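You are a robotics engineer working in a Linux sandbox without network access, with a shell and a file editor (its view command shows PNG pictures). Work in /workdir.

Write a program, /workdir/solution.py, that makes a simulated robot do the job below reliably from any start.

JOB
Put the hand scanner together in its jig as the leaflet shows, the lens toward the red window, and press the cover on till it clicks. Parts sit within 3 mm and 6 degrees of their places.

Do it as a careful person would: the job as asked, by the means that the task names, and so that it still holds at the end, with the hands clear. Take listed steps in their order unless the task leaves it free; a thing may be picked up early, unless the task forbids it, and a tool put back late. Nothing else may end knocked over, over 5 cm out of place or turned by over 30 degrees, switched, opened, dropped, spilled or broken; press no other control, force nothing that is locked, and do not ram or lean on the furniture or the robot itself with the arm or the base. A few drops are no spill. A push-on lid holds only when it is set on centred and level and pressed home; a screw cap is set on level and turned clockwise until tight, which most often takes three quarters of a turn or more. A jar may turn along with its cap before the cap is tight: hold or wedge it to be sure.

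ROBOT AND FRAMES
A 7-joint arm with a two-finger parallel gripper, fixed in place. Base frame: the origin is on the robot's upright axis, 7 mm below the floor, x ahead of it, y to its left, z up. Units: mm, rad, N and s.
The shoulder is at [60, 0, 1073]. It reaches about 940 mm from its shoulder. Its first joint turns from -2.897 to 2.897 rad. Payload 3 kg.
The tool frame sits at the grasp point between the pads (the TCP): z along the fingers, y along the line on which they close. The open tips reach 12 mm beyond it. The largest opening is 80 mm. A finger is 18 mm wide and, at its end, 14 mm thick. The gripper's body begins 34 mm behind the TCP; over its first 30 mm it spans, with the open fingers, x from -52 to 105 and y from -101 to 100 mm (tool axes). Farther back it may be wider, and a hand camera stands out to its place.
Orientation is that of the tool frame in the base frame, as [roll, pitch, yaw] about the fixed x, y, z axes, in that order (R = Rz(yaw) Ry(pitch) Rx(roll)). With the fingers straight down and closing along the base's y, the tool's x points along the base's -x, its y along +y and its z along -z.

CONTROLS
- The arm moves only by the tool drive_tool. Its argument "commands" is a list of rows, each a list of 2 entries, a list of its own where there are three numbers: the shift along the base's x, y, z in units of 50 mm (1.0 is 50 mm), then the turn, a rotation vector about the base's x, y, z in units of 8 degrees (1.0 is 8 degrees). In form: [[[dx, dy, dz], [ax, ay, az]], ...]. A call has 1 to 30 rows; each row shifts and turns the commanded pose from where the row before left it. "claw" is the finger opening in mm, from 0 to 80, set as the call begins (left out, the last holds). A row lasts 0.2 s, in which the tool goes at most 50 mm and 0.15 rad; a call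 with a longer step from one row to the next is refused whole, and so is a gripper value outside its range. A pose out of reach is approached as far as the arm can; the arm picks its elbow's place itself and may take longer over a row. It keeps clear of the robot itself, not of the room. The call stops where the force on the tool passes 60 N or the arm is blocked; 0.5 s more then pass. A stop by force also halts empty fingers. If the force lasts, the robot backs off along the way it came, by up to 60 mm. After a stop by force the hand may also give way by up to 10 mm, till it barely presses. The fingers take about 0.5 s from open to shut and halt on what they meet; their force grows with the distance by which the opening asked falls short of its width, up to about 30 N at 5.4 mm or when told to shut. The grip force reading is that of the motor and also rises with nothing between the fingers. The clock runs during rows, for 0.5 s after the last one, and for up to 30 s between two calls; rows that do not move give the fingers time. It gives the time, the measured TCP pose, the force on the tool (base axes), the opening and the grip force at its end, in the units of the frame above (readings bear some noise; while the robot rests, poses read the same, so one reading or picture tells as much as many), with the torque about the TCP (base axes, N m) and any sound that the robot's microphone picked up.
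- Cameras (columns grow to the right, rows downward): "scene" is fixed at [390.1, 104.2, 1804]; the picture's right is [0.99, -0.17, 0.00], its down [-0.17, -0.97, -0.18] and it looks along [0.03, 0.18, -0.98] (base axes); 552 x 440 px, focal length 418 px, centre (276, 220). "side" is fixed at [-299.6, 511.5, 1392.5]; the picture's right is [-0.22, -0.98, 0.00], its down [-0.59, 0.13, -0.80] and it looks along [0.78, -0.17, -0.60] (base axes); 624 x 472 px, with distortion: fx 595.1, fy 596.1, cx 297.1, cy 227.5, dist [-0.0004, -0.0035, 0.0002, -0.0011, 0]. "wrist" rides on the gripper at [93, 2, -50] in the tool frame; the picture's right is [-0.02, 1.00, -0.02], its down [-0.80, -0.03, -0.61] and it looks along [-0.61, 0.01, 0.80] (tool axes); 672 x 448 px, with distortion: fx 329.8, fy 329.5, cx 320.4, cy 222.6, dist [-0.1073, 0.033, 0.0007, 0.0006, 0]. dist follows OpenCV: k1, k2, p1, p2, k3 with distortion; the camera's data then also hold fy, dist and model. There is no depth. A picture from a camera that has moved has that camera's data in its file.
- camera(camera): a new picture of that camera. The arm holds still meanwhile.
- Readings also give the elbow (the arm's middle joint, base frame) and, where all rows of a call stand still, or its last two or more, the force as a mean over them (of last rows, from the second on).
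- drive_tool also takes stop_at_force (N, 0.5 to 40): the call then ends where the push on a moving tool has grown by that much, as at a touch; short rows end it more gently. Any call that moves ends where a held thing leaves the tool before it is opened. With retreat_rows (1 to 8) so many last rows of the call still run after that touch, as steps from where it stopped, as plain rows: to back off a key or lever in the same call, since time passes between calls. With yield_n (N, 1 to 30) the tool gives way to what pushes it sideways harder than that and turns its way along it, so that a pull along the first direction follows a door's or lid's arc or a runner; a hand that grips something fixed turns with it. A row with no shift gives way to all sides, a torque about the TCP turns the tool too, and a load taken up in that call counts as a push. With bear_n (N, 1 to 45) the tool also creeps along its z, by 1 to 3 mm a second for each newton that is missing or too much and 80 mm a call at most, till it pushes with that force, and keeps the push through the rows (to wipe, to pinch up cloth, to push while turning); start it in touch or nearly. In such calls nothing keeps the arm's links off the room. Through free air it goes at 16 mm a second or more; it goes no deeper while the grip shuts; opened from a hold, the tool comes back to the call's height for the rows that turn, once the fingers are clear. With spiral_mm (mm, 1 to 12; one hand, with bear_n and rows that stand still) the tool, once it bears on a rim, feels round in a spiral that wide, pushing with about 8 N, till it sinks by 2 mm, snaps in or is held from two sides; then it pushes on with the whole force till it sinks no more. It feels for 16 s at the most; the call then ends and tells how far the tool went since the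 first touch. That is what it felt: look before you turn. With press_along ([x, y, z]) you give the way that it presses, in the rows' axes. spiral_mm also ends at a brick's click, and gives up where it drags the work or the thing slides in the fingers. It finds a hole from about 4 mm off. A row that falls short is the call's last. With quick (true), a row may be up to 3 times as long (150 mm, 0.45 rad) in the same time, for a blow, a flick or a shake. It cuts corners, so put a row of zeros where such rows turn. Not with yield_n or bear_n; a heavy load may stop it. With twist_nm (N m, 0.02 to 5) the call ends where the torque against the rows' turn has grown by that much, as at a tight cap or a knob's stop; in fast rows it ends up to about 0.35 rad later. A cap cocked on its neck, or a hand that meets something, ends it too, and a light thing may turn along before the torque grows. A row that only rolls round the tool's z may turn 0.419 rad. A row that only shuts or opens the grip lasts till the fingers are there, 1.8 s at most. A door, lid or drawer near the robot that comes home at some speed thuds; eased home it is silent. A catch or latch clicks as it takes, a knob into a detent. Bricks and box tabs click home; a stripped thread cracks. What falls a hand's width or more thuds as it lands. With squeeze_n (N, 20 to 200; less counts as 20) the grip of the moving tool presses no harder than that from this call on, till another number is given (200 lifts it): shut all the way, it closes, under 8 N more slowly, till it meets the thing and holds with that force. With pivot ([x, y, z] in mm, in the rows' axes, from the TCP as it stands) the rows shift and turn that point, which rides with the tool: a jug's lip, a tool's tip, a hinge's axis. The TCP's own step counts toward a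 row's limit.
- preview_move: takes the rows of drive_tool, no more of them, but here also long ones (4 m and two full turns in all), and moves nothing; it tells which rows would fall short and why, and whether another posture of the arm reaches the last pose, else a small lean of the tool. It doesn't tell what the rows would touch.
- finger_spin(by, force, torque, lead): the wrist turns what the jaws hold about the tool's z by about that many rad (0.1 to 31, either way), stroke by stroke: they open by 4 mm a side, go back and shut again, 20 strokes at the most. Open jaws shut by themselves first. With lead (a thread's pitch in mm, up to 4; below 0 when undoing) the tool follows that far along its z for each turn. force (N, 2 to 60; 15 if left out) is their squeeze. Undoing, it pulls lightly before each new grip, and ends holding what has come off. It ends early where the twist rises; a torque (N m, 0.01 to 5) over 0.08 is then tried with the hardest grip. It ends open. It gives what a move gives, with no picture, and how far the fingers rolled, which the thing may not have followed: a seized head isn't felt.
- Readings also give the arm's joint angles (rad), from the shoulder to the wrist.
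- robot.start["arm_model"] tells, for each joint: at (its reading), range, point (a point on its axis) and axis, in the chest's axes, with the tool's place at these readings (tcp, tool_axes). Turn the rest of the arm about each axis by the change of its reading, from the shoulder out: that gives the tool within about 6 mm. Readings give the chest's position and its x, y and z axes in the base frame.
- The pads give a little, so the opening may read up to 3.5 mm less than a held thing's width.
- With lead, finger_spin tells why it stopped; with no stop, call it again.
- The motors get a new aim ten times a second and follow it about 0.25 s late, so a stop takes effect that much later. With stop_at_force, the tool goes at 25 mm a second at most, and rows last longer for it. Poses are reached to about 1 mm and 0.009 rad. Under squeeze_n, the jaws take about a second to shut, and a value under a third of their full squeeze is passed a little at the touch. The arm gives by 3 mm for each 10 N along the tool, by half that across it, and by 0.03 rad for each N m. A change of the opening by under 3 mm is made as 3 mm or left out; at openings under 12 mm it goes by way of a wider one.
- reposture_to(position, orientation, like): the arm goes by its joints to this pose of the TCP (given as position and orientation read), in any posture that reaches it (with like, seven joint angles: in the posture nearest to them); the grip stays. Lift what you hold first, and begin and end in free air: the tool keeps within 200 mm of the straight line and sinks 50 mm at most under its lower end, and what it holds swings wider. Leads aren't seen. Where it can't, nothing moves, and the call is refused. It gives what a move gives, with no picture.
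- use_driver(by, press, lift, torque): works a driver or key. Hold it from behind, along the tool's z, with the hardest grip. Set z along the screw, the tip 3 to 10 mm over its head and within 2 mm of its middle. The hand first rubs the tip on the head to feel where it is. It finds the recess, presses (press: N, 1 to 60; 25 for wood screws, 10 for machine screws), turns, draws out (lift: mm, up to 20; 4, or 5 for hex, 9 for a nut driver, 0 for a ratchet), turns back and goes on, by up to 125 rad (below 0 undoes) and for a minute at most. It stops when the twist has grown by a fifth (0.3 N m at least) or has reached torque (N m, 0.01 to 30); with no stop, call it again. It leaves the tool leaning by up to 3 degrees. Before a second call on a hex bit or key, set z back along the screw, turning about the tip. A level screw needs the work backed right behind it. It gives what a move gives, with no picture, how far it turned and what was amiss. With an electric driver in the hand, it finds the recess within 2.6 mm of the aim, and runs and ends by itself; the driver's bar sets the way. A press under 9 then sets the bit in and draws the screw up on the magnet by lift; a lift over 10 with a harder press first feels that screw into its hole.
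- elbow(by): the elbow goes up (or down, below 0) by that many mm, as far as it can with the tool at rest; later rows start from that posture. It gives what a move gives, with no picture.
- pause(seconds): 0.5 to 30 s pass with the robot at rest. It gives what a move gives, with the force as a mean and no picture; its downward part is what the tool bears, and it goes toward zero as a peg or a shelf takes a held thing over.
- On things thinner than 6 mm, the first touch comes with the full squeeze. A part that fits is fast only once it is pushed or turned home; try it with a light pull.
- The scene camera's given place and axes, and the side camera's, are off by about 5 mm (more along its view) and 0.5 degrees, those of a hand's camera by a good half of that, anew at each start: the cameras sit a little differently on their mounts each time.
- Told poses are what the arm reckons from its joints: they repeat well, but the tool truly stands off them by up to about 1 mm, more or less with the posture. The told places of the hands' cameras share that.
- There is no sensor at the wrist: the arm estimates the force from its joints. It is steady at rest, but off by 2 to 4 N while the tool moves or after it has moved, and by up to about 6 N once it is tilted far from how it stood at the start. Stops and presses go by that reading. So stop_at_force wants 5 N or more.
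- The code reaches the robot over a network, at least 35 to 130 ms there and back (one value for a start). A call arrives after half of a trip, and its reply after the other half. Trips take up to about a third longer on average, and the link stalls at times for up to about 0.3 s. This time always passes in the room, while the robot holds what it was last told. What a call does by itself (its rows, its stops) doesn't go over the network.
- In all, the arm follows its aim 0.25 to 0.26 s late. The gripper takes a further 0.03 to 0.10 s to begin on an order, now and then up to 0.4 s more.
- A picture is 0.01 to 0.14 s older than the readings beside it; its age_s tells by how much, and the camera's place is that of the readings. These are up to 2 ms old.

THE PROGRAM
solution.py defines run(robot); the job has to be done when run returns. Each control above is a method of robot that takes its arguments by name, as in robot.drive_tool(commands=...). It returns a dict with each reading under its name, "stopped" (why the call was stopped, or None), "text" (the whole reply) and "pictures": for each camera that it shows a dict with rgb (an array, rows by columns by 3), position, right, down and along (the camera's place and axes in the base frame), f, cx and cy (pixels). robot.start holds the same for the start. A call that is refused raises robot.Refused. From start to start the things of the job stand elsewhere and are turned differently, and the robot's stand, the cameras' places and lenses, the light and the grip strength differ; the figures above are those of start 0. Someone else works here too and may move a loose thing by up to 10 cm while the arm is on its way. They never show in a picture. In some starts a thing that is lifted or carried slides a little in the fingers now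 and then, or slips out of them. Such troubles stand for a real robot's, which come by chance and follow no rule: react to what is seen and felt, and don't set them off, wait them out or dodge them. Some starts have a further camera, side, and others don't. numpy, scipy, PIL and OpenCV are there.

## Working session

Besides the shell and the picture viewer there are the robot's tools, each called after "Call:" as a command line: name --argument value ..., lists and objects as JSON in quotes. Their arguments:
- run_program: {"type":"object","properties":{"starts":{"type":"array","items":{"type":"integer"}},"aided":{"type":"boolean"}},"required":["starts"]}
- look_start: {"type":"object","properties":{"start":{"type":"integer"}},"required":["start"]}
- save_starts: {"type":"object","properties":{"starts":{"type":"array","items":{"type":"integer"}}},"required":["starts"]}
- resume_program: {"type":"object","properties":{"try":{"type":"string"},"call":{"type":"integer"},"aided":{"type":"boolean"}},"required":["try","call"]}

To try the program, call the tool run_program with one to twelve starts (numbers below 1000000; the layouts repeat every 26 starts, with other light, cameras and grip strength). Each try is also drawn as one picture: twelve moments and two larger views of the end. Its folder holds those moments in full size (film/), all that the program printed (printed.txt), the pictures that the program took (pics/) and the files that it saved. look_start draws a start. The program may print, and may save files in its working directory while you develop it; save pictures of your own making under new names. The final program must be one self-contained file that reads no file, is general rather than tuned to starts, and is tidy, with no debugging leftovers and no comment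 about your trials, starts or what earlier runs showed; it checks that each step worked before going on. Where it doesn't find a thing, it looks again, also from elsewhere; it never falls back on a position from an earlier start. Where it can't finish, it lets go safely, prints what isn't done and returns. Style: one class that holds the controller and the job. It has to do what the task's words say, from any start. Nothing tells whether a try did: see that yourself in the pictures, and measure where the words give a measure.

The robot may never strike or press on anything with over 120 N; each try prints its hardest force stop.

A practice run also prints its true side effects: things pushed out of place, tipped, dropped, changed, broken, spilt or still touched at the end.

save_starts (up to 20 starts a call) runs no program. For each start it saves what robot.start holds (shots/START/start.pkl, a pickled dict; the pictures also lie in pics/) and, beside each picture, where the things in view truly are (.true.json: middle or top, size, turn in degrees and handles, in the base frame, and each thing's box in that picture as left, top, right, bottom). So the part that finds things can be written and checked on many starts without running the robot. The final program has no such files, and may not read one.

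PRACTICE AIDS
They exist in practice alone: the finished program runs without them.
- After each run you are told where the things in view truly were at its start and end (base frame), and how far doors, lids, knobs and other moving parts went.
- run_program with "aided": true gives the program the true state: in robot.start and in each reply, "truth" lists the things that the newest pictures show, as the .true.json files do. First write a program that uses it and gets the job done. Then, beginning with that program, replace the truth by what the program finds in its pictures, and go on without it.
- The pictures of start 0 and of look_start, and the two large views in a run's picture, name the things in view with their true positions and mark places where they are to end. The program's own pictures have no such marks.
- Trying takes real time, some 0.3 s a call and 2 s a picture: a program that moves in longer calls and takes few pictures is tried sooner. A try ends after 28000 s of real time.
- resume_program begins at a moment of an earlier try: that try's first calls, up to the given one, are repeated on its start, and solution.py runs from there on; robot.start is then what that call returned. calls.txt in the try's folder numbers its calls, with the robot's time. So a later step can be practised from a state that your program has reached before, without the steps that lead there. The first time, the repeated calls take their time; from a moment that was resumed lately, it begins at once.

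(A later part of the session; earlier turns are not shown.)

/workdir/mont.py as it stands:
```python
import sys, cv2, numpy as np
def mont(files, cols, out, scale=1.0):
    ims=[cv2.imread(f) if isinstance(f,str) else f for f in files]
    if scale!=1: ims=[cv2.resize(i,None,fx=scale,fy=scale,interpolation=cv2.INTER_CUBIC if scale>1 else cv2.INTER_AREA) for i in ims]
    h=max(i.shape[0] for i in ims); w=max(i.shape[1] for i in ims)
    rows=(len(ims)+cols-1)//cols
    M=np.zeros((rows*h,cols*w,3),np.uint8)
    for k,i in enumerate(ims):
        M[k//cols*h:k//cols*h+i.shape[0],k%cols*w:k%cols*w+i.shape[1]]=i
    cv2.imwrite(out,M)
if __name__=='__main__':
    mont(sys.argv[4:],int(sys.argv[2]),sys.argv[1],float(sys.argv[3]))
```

View /workdir/v/a.png

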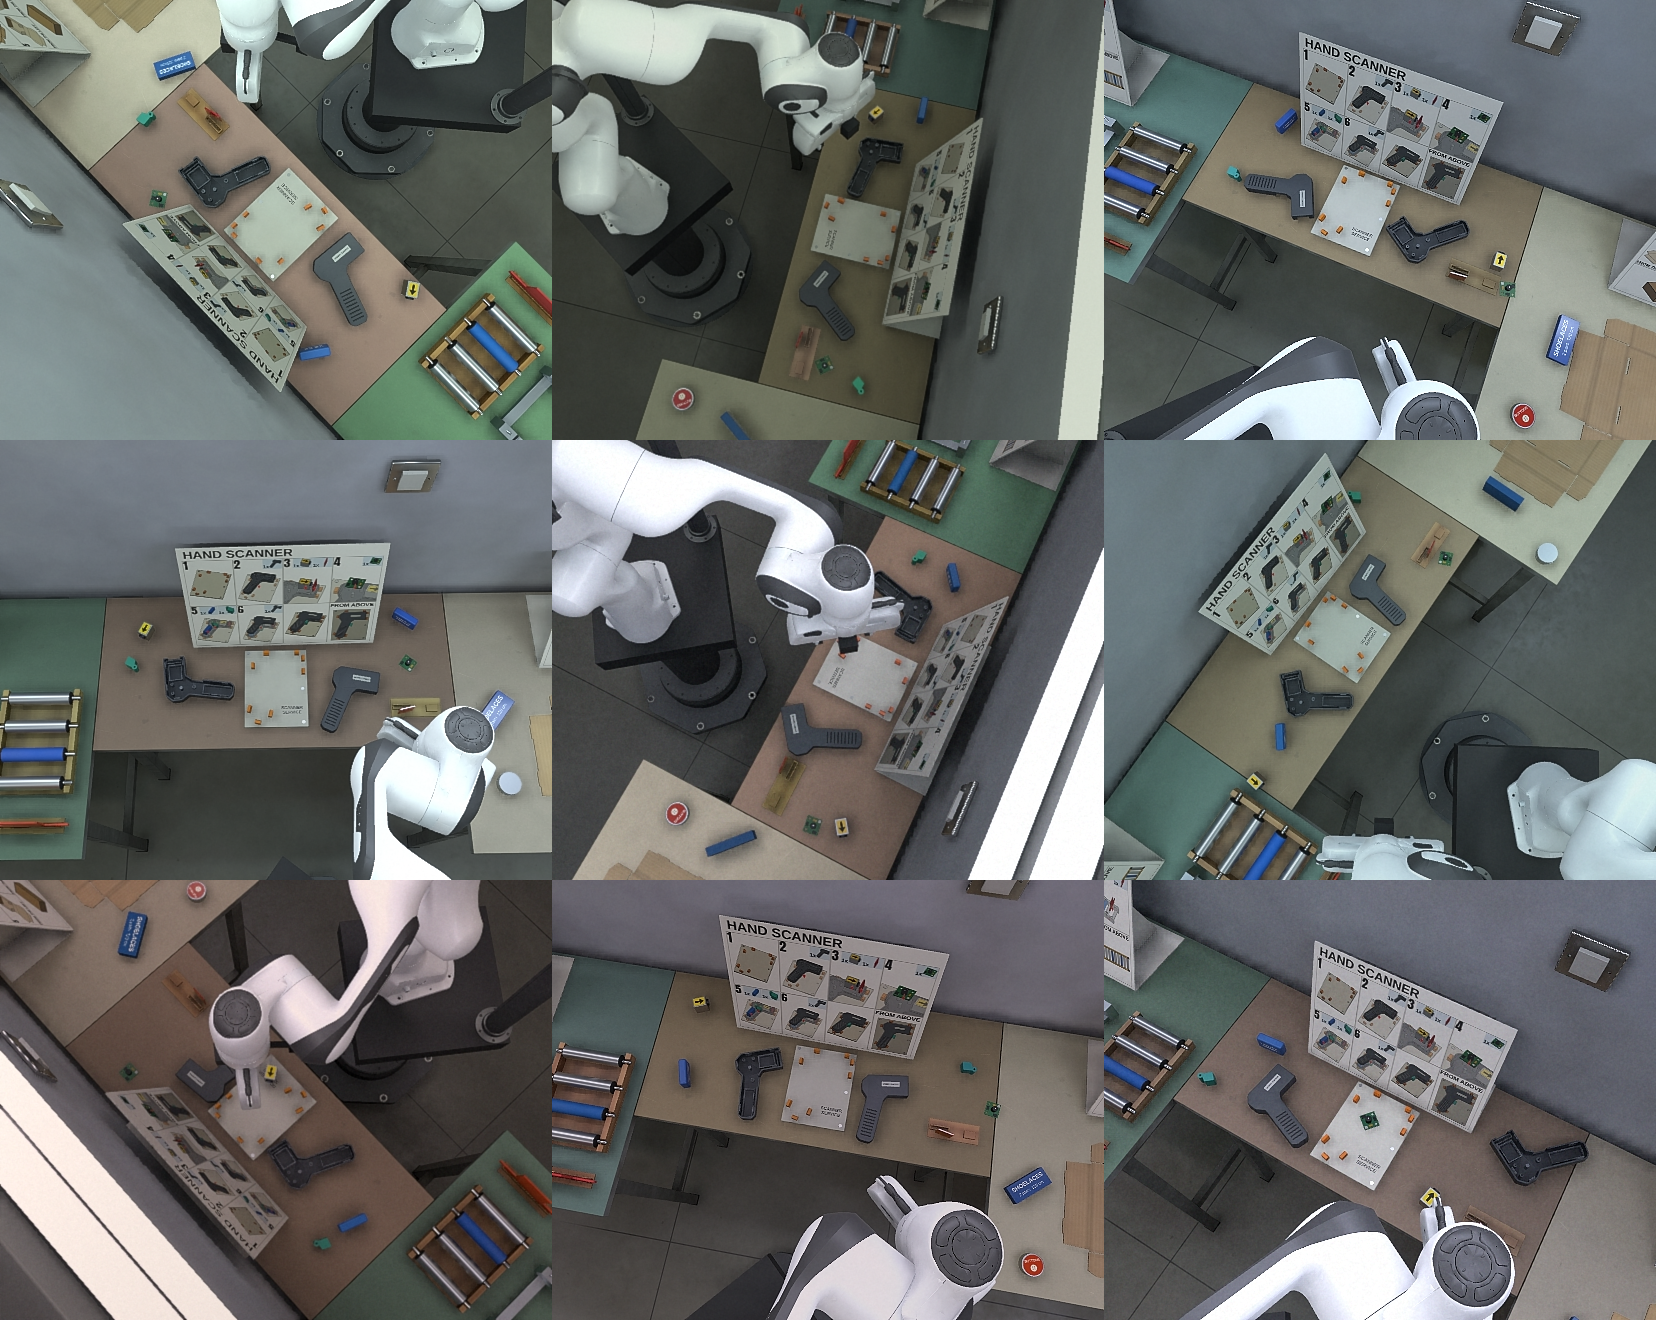

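```bash
cd /workdir; python3 mont.py v/a.png 3 1 shots/{10,11,12,13,14,15,16,17,18}/pics/000_scene.png;  python3 mont.py v/b.png 3 1 shots/{19,20,21,22,23,24,25,0}/pics/000_scene.png
```

```text
(no output)
```

View /workdir/v/a.png

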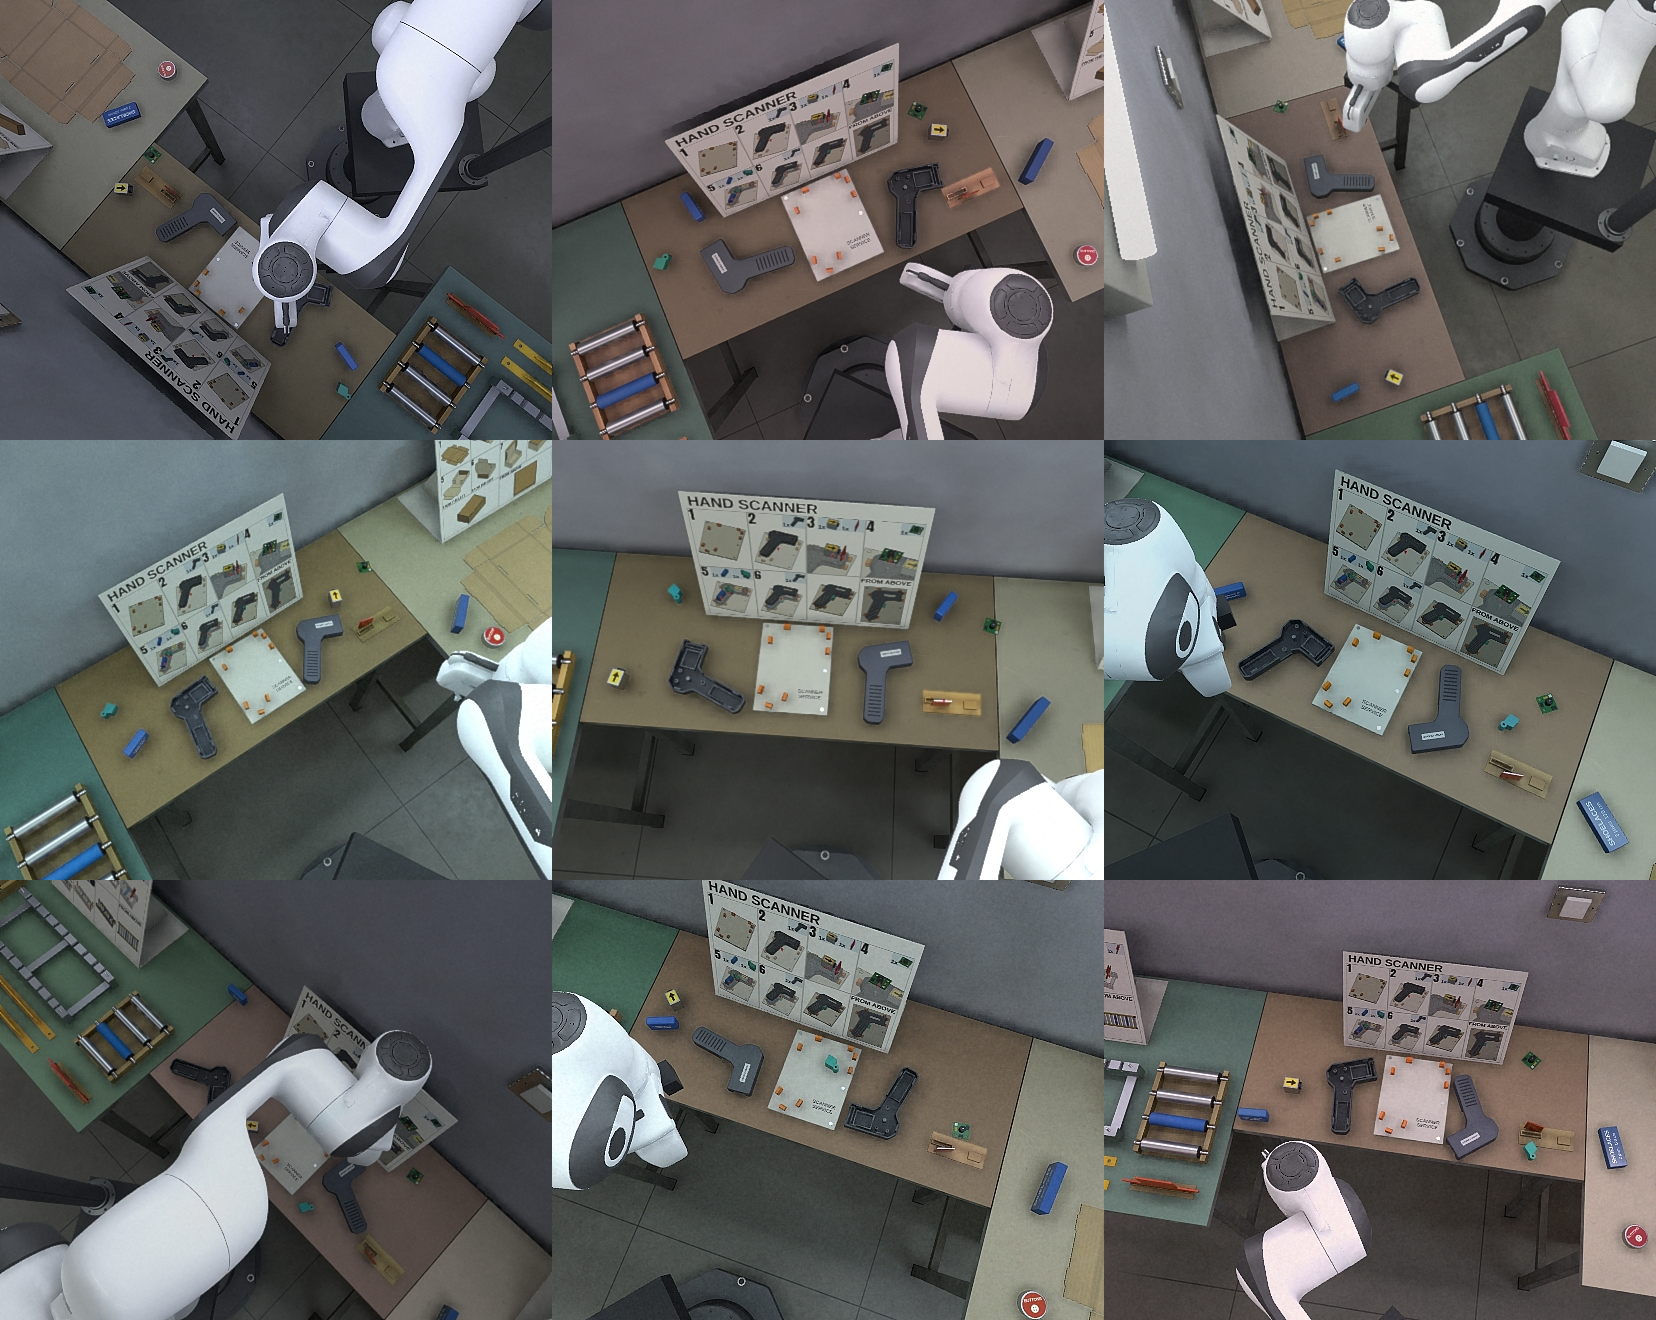

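View /workdir/v/b.png

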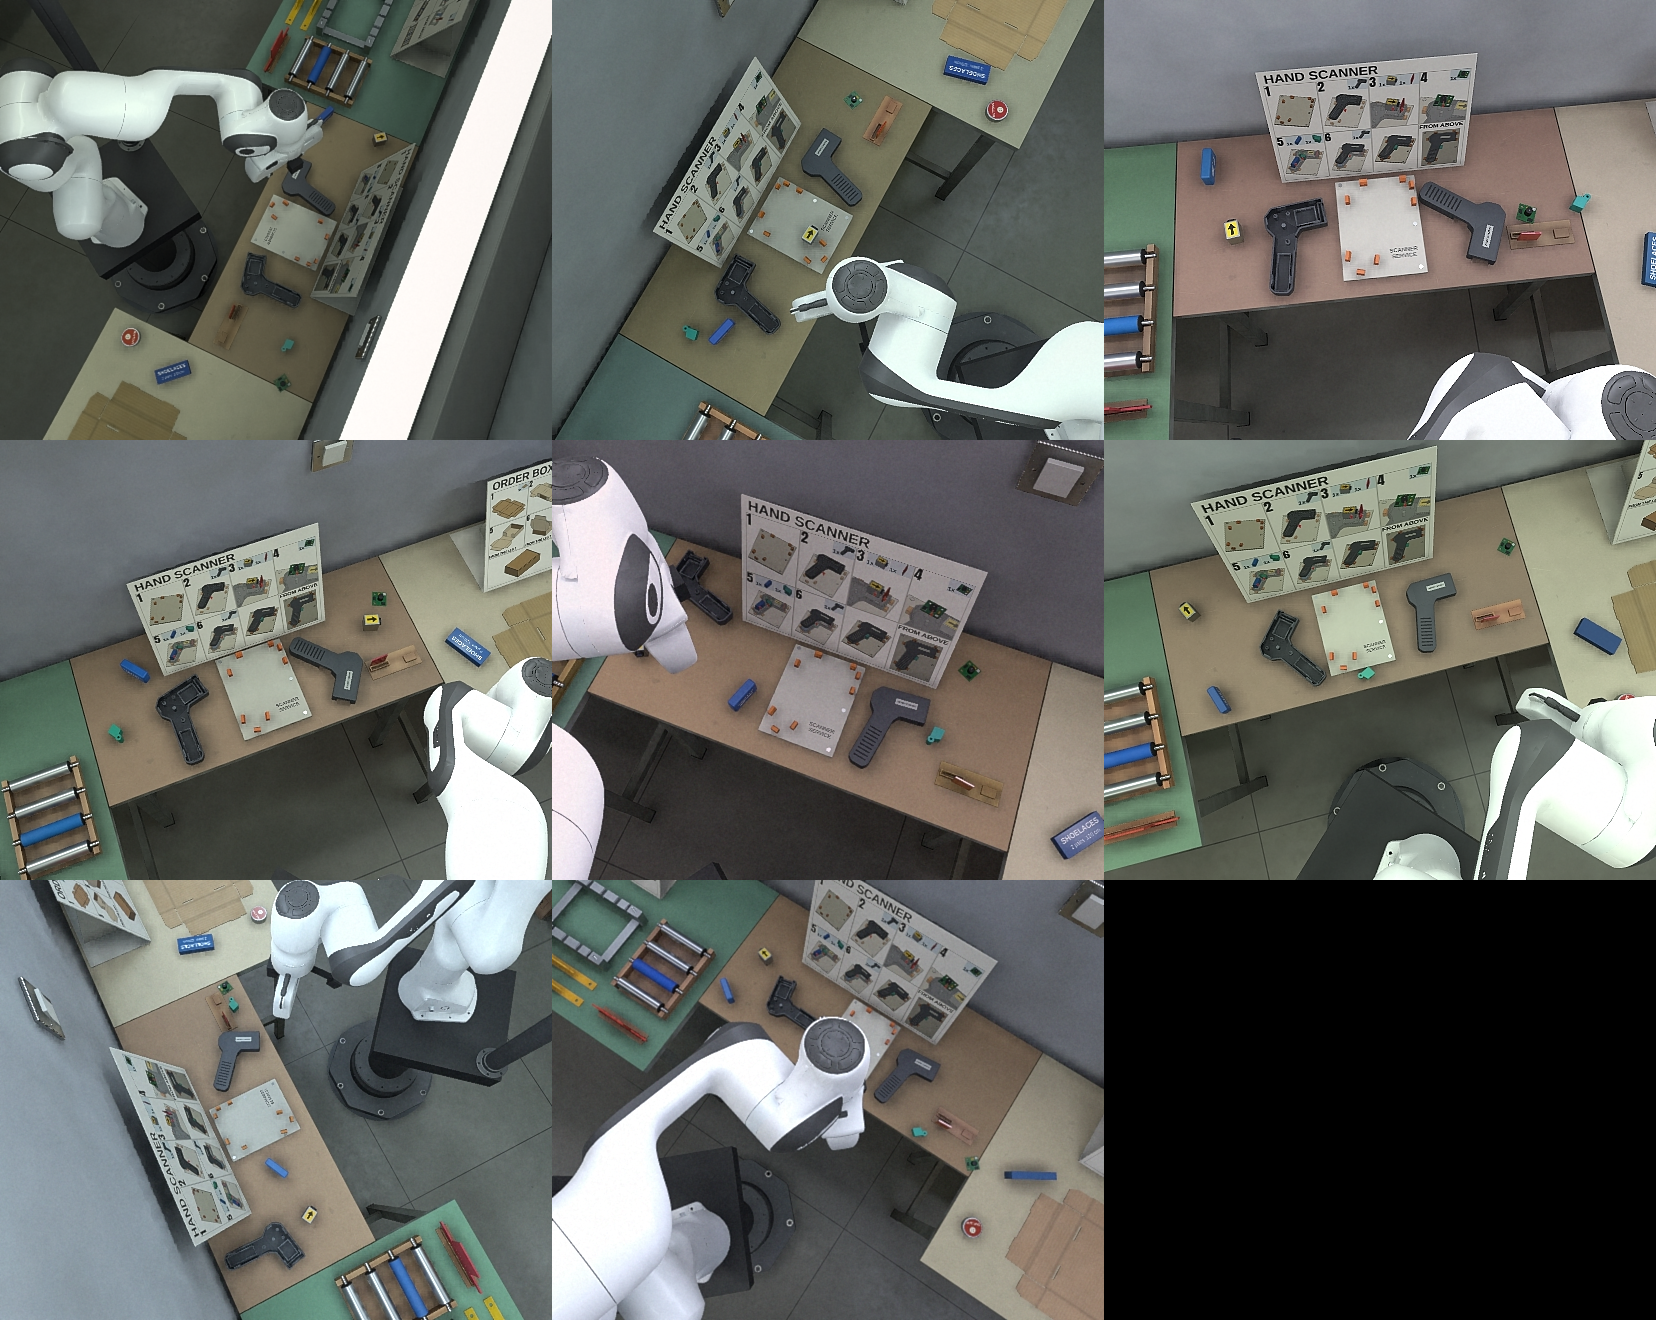

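Call:
look_start --start 21

```text
time_s: 0.0
position: [454.8, -168.0, 1039.2]
orientation: [3.142, 0.0, -3.142]
contact_force: [0.0, 0.0, 0.0]
moment: [0.0, 0.0, 0.0]
grip_width: 79.9
gripper_force: 0.0
joint angles: [0.033, -0.349, -0.422, 2.498, -0.171, 0.972, -0.269]
elbow: [24.1, -35.1, 1396.1]
chest position: [0.3, 0.0, 1073.1]
chest axes: [[1.0, 0.0004, 0.0], [-0.0004, 1.0, 0.0], [0.0, 0.0, 1.0]]
pictures: runs/003_start21/pics/000_scene.png, runs/003_start21/pics/000_wrist.png, runs/003_start21/pics/000_side.png
```

```bash
cd /workdir; python3 mont.py v/a.png 2 1.4 runs/003_start21/pics/000_scene.png runs/003_start21/pics/000_wrist.png runs/003_start21/pics/000_side.png
```

```text
(no output)
```

View /workdir/v/a.png

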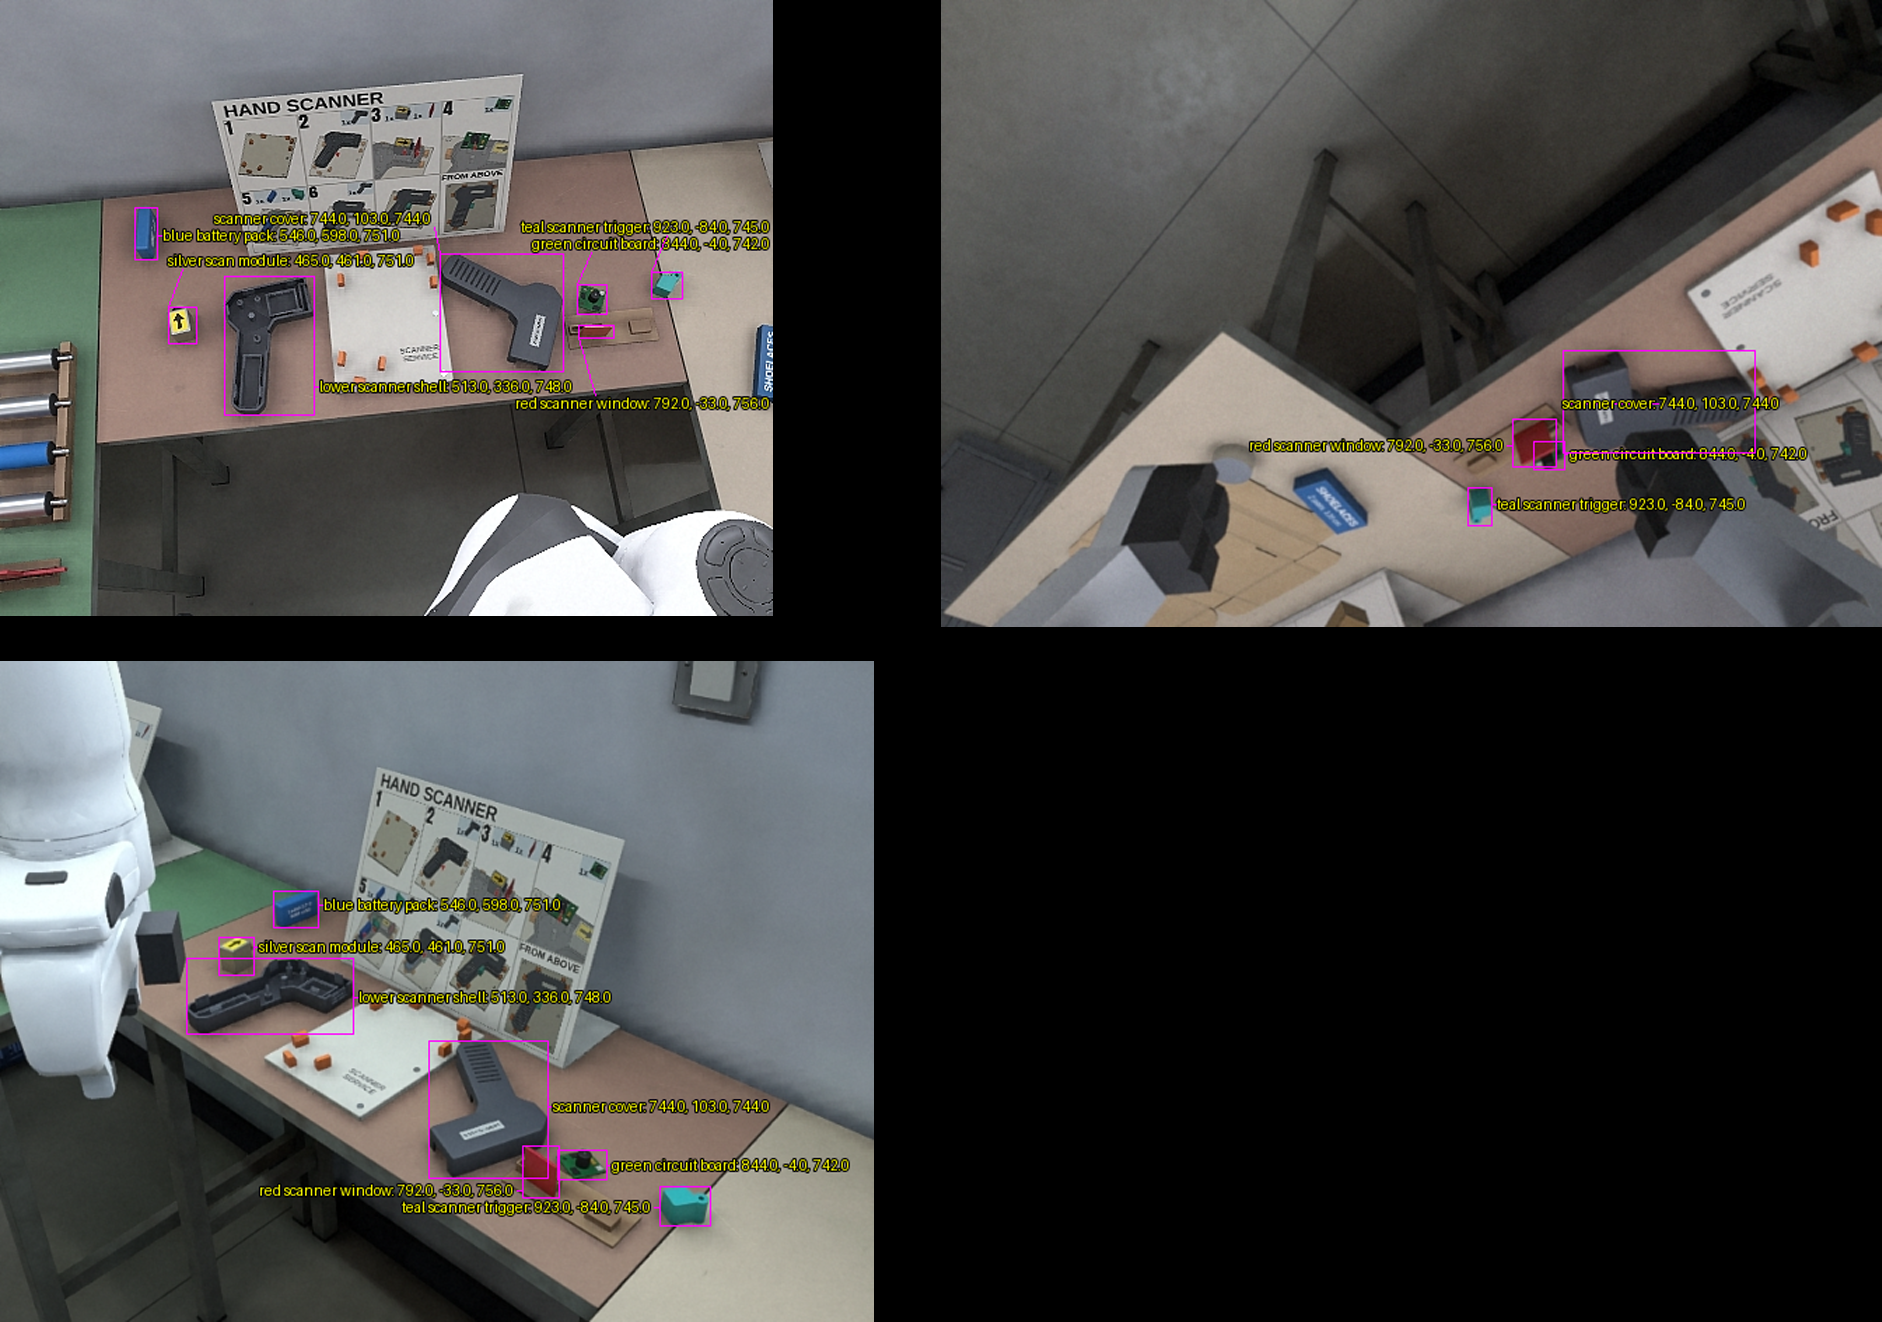

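```bash
mkdir -p /workdir/dev; cd /workdir; cat > dev/base.py <<'E'
import math, pickle, time, os
import numpy as np, cv2
from scipy.spatial.transform import Rotation as Rot
NAMES={'lower scanner shell':'shell','silver scan module':'module','blue battery pack':'battery','red scanner window':'window','green circuit board':'board','teal scanner trigger':'trigger','scanner cover':'cover','scanner leaflet':'leaflet'}
def rz(a): return Rot.from_euler('z',a).as_matrix()
def ry(a): return Rot.from_euler('y',a).as_matrix()
def rx(a): return Rot.from_euler('x',a).as_matrix()
def wrap(a): return (a+math.pi)%(2*math.pi)-math.pi
DOWN=np.diag([-1.,1.,-1.])
class Dev:
    def __init__(s,robot):
        s.r=robot; s.st=robot.start; s.log=[]; s.truth={}; s.note(robot.start)
        s.cp=s.p.copy(); s.cR=s.R.copy()
        w=robot.start['pictures']['wrist']
        s.ct=s.R.T@(w['position']-s.p); s.cRt=s.R.T@np.array([w['right'],w['down'],w['along']]).T
    def note(s,o):
        if 'position' in o:
            s.o=o; s.p=np.array(o['position'],float); s.R=Rot.from_euler('xyz',o['orientation']).as_matrix()
        t=o.get('truth')
        if t:
            for x in (t['things'] if isinstance(t,dict) else t):
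                s.truth[NAMES.get(x['name'],x['name'])]=x
    def go(s,p,R=None,step=45.,**k):
        R=s.cR if R is None else R
        d=np.array(p,float)-s.cp; rv=Rot.from_matrix(R@s.cR.T).as_rotvec()
        n=max(1,int(math.ceil(max(np.linalg.norm(d)/step,np.linalg.norm(rv)/0.14))))
        row=[list(d/n/50),list(rv/n/math.radians(8))]
        left=n
        while left>0:
            m=min(left,30); left-=m
            o=s.r.drive_tool(commands=[row]*m,**k); s.note(o)
            if o['stopped']: print('stopped',o['stopped']); break
        s.cp=np.array(p,float); s.cR=R
        e=np.linalg.norm(s.p-s.cp); ea=np.linalg.norm(Rot.from_matrix(s.R@R.T).as_rotvec())
        if e>2 or ea>0.02 or o['stopped']:
            print('off',e,ea,o['text']); s.cp=s.p.copy(); s.cR=s.R.copy()
        return o
    def snap(s,cam='wrist',tag=''):
        o=s.r.camera(camera=cam); s.note(o)
        d=dict(o['pictures'][cam]); d.update(tag=tag,cam=cam,p=s.p.copy(),R=s.R.copy(),truth=dict(s.truth),grip=s.o['grip_width'],q=s.o['joint angles'])
        s.log.append(d); return d
    def view(s,target,dist,head,tilt,tag='',**k):
        # camera looks at target along heading head, tilt from vertical
        a=math.atan2(-s.cRt[0,2],s.cRt[2,2])
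        R=rz(head)@ry(a-tilt)@DOWN
        c=np.array(target,float)-R@s.cRt[:,2]*dist
        s.go(c-R@s.ct,R,**k); return s.snap('wrist',tag)
    def save(s): pickle.dump(s.log,open('log.pkl','wb'))
E
cat > dev/e1.py <<'E'
def run(robot):
    s=Dev(robot); print(os.getcwd(), robot.start.keys()); print(robot.start.get('truth'))
    try:
        o=s.go(s.p+[0,0,40]); print(o.keys(), o['text'], list(o['pictures']))
        o=robot.camera(camera='scene'); print(o.keys(),o['text'])
        J=np.array([635,225,740.]); h=math.radians(40)
        u=np.array([math.sin(h),-math.cos(h),0]); v=np.array([math.cos(h),math.sin(h),0])
        s.view(J,420,h,0.3,'all')
        L=J+v*170+[0,0,130]
        s.view(L,300,h,0.9,'leaf')
        for du in (-150,-50,50,150):
            s.view(L+u*du+v*25+[0,0,60],170,h,1.0,'leaf')
        for du in (150,50,-50,-150):
            s.view(L+u*du-v*20+[0,0,-40],190,h,0.8,'leaf')
        print(s.o['text'])
    finally: s.save()
E
cat dev/base.py dev/e1.py > solution.py
```

```text
(no output)
```

Call:
run_program --starts '[21]' --aided true

```text
start 21: the program ran to its end; ended at 18 s after 22 calls; force stops 0; side effects: none; picture: runs/004_start21/film.png
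truly, at the start (base frame, mm): lower scanner shell middle [513.0, 336.0, 748.0], turned -42.0 degrees; silver scan module middle [465.0, 461.0, 751.0], turned 49.0 degrees; blue battery pack middle [546.0, 598.0, 751.0], turned 127.0 degrees; red scanner window middle [792.0, -33.0, 756.0], turned 36.0 degrees; green circuit board middle [844.0, -4.0, 742.0], turned 17.0 degrees; teal scanner trigger middle [923.0, -84.0, 745.0], turned -178.0 degrees; scanner cover middle [744.0, 103.0, 744.0], turned -161.0 degrees
truly, at the end (base frame, mm): lower scanner shell middle [513.0, 336.0, 748.0], turned -42.0 degrees; silver scan module middle [465.0, 461.0, 751.0], turned 49.0 degrees; blue battery pack middle [546.0, 598.0, 751.0], turned 127.0 degrees; red scanner window middle [792.0, -33.0, 756.0], turned 36.0 degrees; green circuit board middle [844.0, -4.0, 742.0], turned 17.0 degrees; teal scanner trigger middle [923.0, -84.0, 745.0], turned -178.0 degrees; scanner cover middle [744.0, 103.0, 744.0], turned -161.0 degrees; scanner leaflet middle [784.0, 348.0, 866.0], turned -49.0 degrees; steel roller middle [277.0, 624.0, 757.0], turned 41.0 degrees
truly, parts that move: light switch rocker turns from -7 (shut) to 7 (open) degrees: 7 at the start, 7 to 7 on the way, 7 at the end
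/workdir/runs/004_start21 dict_keys(['stopped', 'text', 'time_s', 'position', 'orientation', 'contact_force', 'moment', 'grip_width', 'gripper_force', 'joint angles', 'elbow', 'chest position', 'chest axes', 'truth', 'pictures', 'arm_model'])
[{'name': 'lower scanner shell', 'centre': [513.0, 336.0, 748.0], 'size': [137.0, 183.0, 33.0], 'yaw': -42.0, 'tilt': 0, 'foot_top_z': [732.0, 764.0]}, {'name': 'silver scan module', 'centre': [465.0, 461.0, 751.0], 'size': [42.0, 28.0, 38.0], 'yaw': 49.0, 'tilt': 0, 'foot_top_z': [732.0, 770.0]}, {'name': 'blue battery pack', 'centre': [546.0, 598.0, 751.0], 'size': [20.0, 70.0, 39.0], 'yaw': 127.0, 'tilt': 0, 'foot_top_z': [732.0, 771.0]}, {'name': 'red scanner window', 'centre': [792.0, -33.0, 756.0], 'size': [3.0, 41.0, 41.0], 'yaw': 36.0, 'tilt': 0, 'foot_top_z': [736.0, 776.0]}, {'name': 'green circuit board', 'centre': [844.0, -4.0, 742.0], 'size': [38.0, 36.0, 17.0], 'yaw': 17.0, 'tilt': 7, 'foot_top_z': [732.0, 753.0]}, {'name': 'teal scanner trigger', 'centre': [923.0, -84.0, 745.0], 'size': [39.0, 25.0, 27.0], 'yaw': -178.0, 'tilt': 0, 'foot_top_z': [732.0, 758.0]}, {'name': 'scanner cover', 'centre': [744.0, 103.0, 744.0], 'size': [137.0, 183.0, 26.0], 'yaw': -161.0, 'tilt': 0, 'foot_top_z': [732.0, 757.0]}]
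dict_keys(['stopped', 'text', 'time_s', 'position', 'orientation', 'contact_force', 'moment', 'grip_width', 'gripper_force', 'joint angles', 'elbow', "joints allow a turn about the tool's z of", 'chest position', 'chest axes', 'truth', 'pictures']) time_s: 0.8
position: [454.7, -168.1, 1079.3]
orientation: [3.142, 0.0, -3.142]
contact_force: [-1.5, 1.4, -1.6]
moment: [-0.14, -0.07, 0.27]
grip_width: 79.9
gripper_force: 0.1
joint angles: [0.03, -0.398, -0.401, 2.433, -0.173, 1.084, -0.262]
elbow: [8.8, -33.9, 1394.0]
joints allow a turn about the tool's z of: [2.443, -4.014]
chest position: [0.3, 0.0, 1073.1]
chest axes: [[1.0, 0.0, 0.0], [0.0, 1.0, 0.0], [0.0, 0.0, 1.0]] []
dict_keys(['stopped', 'text', 'taken', 'truth', 'pictures']) taken
time_s: 17.9
position: [615.7, 411.4, 929.2]
orientation: [3.14, 0.183, -2.44]
contact_force: [-1.0, 3.1, -0.9]
moment: [-0.15, -0.34, 0.07]
grip_width: 79.9
gripper_force: 0.1
joint angles: [0.583, 0.506, 0.058, 1.791, -0.021, 0.663, -0.056]
elbow: [245.1, 128.0, 1309.9]
joints allow a turn about the tool's z of: [2.618, -4.014]
chest position: [0.3, 0.0, 1073.1]
chest axes: [[1.0, 0.0, 0.0], [0.0, 1.0, 0.0], [0.0, 0.0, 1.0]]
```

```bash
cd /workdir; ls runs/004_start21 runs/004_start21/pics; python3 mont.py v/a.png 3 1 $(ls runs/004_start21/pics/*wrist.png | tail -n 9)
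```

```text
runs/004_start21:
calls.txt
film
film.png
log.pkl
pics
printed.txt
solution.py

runs/004_start21/pics:
000_scene.json
000_scene.png
000_side.json
000_side.png
000_wrist.json
000_wrist.png
002_scene.json
002_scene.png
004_wrist.json
004_wrist.png
006_wrist.json
006_wrist.png
009_wrist.json
009_wrist.png
011_wrist.json
011_wrist.png
013_wrist.json
013_wrist.png
015_wrist.json
015_wrist.png
018_wrist.json
018_wrist.png
020_wrist.json
020_wrist.png
022_wrist.json
022_wrist.png
025_wrist.json
025_wrist.png
```

View /workdir/v/a.png

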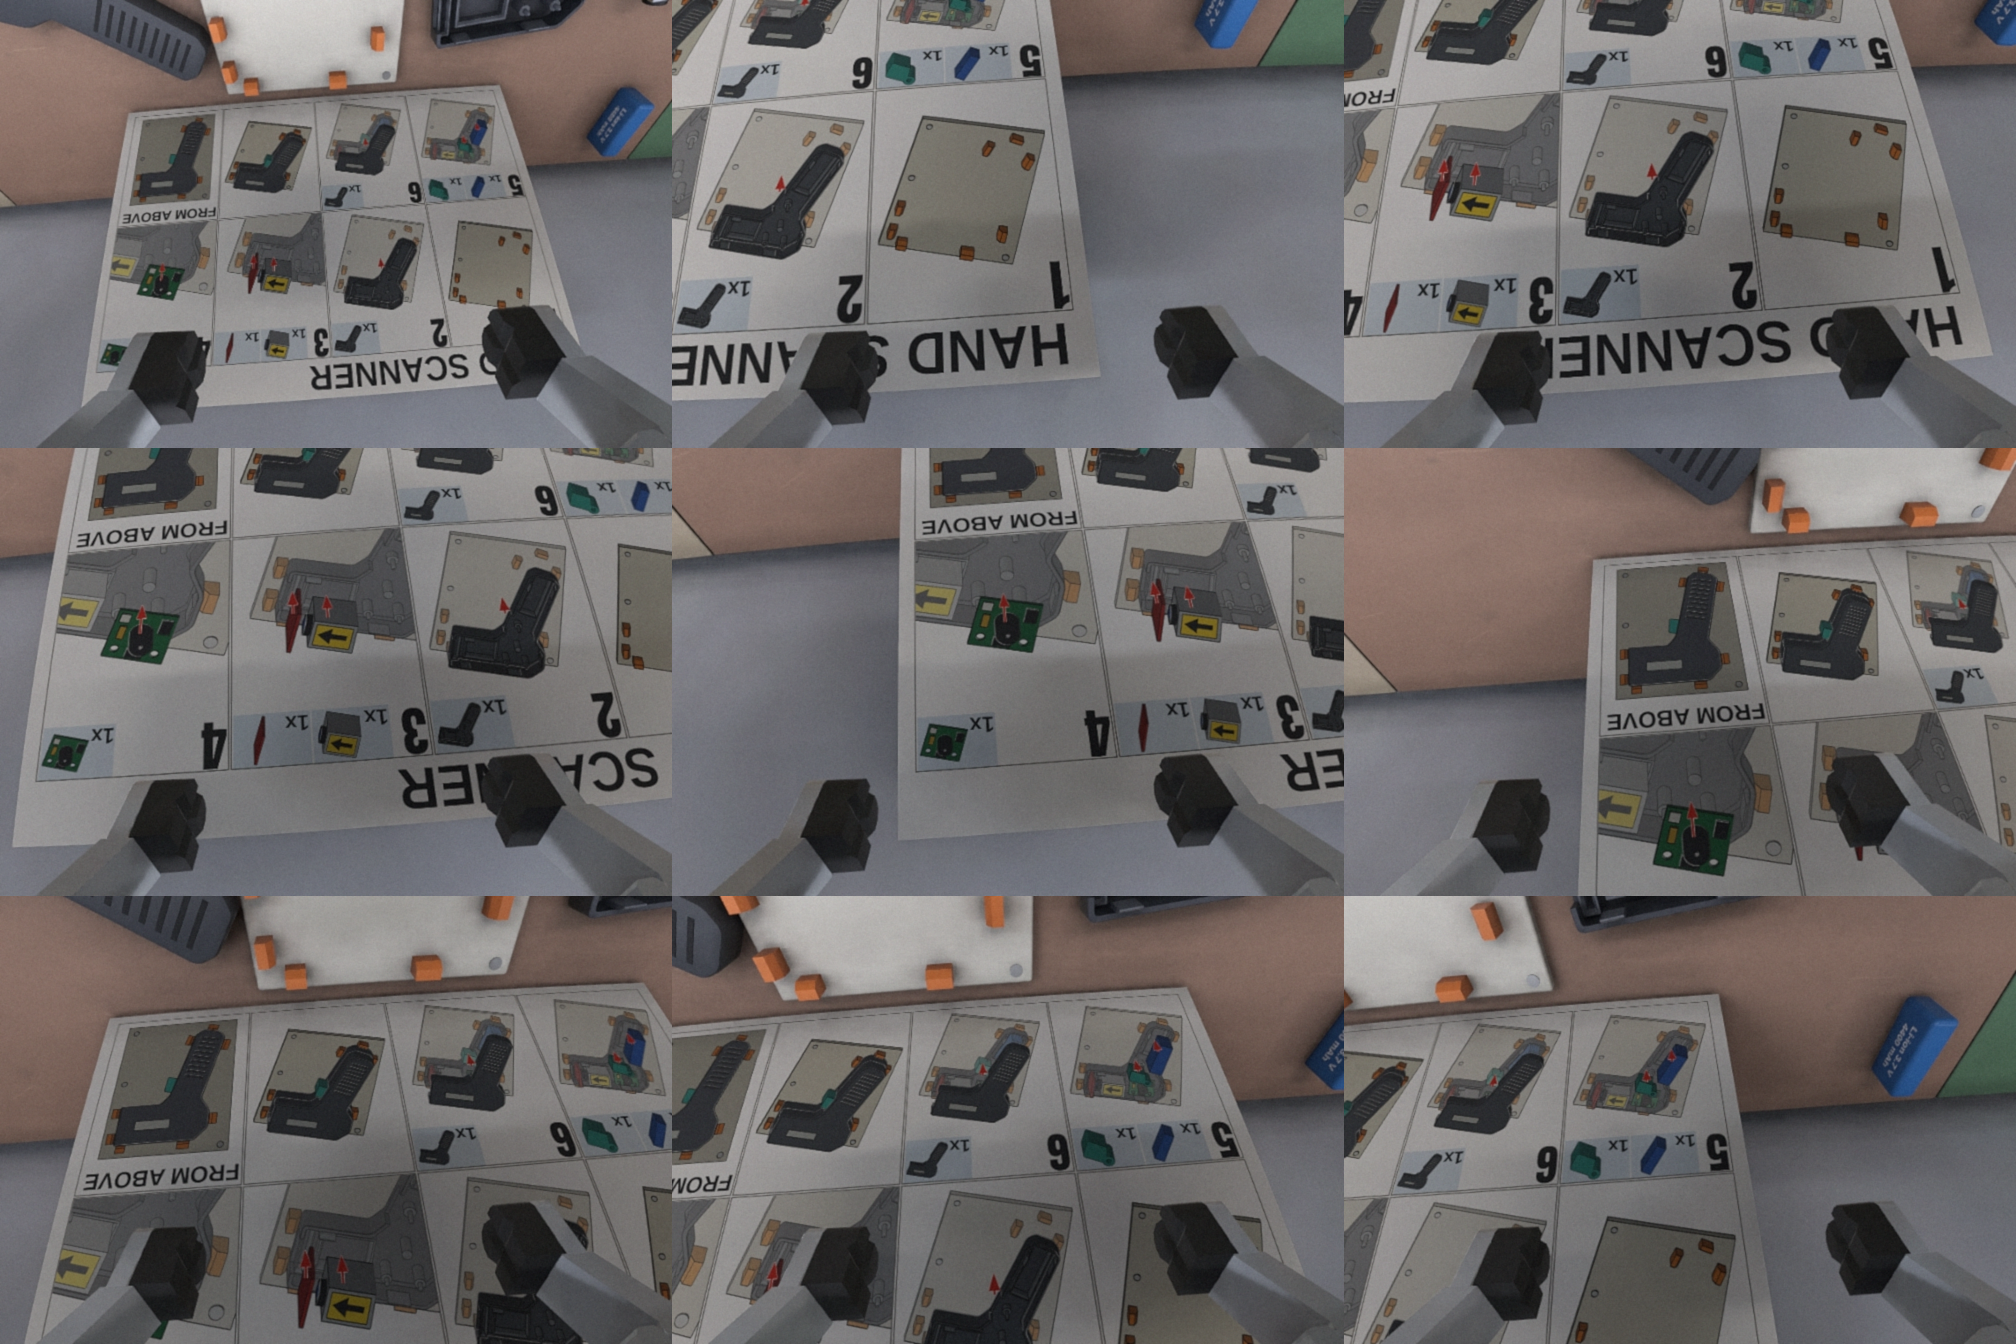

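```bash
cd /workdir; cat > dev/e2.py <<'E'
def run(robot):
    s=Dev(robot)
    try:
        s.go([400,250,1000],rz(0.8)@DOWN)
        s.view([490,440,740],400,0.8,0.4,'all')
        print(s.truth)
        L=s.truth['leaflet']; h=math.radians(L['yaw']+90)
        u=np.array([math.sin(h),-math.cos(h),0]); v=np.array([math.cos(h),math.sin(h),0])
        Lc=np.array(L['centre']); up=v*math.sin(math.radians(25))+[0,0,math.cos(math.radians(25))]
        for du,dv in ((-155,-80),(-52,-80),(52,-80),(155,-80),(155,45),(52,45)):
            s.view(Lc+u*du+up*dv,135,h,1.1,'leaf')
        for n in ['trigger','shell','cover','window','module']:
            c=np.array(s.truth[n]['centre']); az=math.atan2(c[1],c[0]-60)
            s.go(s.cp*[1,1,0]+[0,0,900]-v*30); s.go([c[0]*.95,c[1]*.95,900],rz(az)@DOWN)
            big=n in('shell','cover')
            for dh,t,d in ((0,0.,200 if big else 160),(0,0.65,190 if big else 150),(0,1.0,190 if big else 130),(-1.4,0.65,190 if big else 150),(0,0.65,220),(1.4,0.65,190 if big else 150),(2.9,0.65,190 if big else 150),(1.4,0.65,220),(0,0.65,220)):
                if n=='module' and t==0: t=.3
                s.view(c,d,az+dh,t,n)
            if n=='shell':
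                y=math.radians(s.truth[n]['yaw'])
                for o in ([30,65,0],[-35,55,0],[-30,0,0],[-40,-55,0]):
                    s.view(c+rz(y)@o,140,y+math.pi/2,0.0,n)
    finally: s.save()
E
cat dev/base.py dev/e2.py > solution.py
```

```text
(no output)
```

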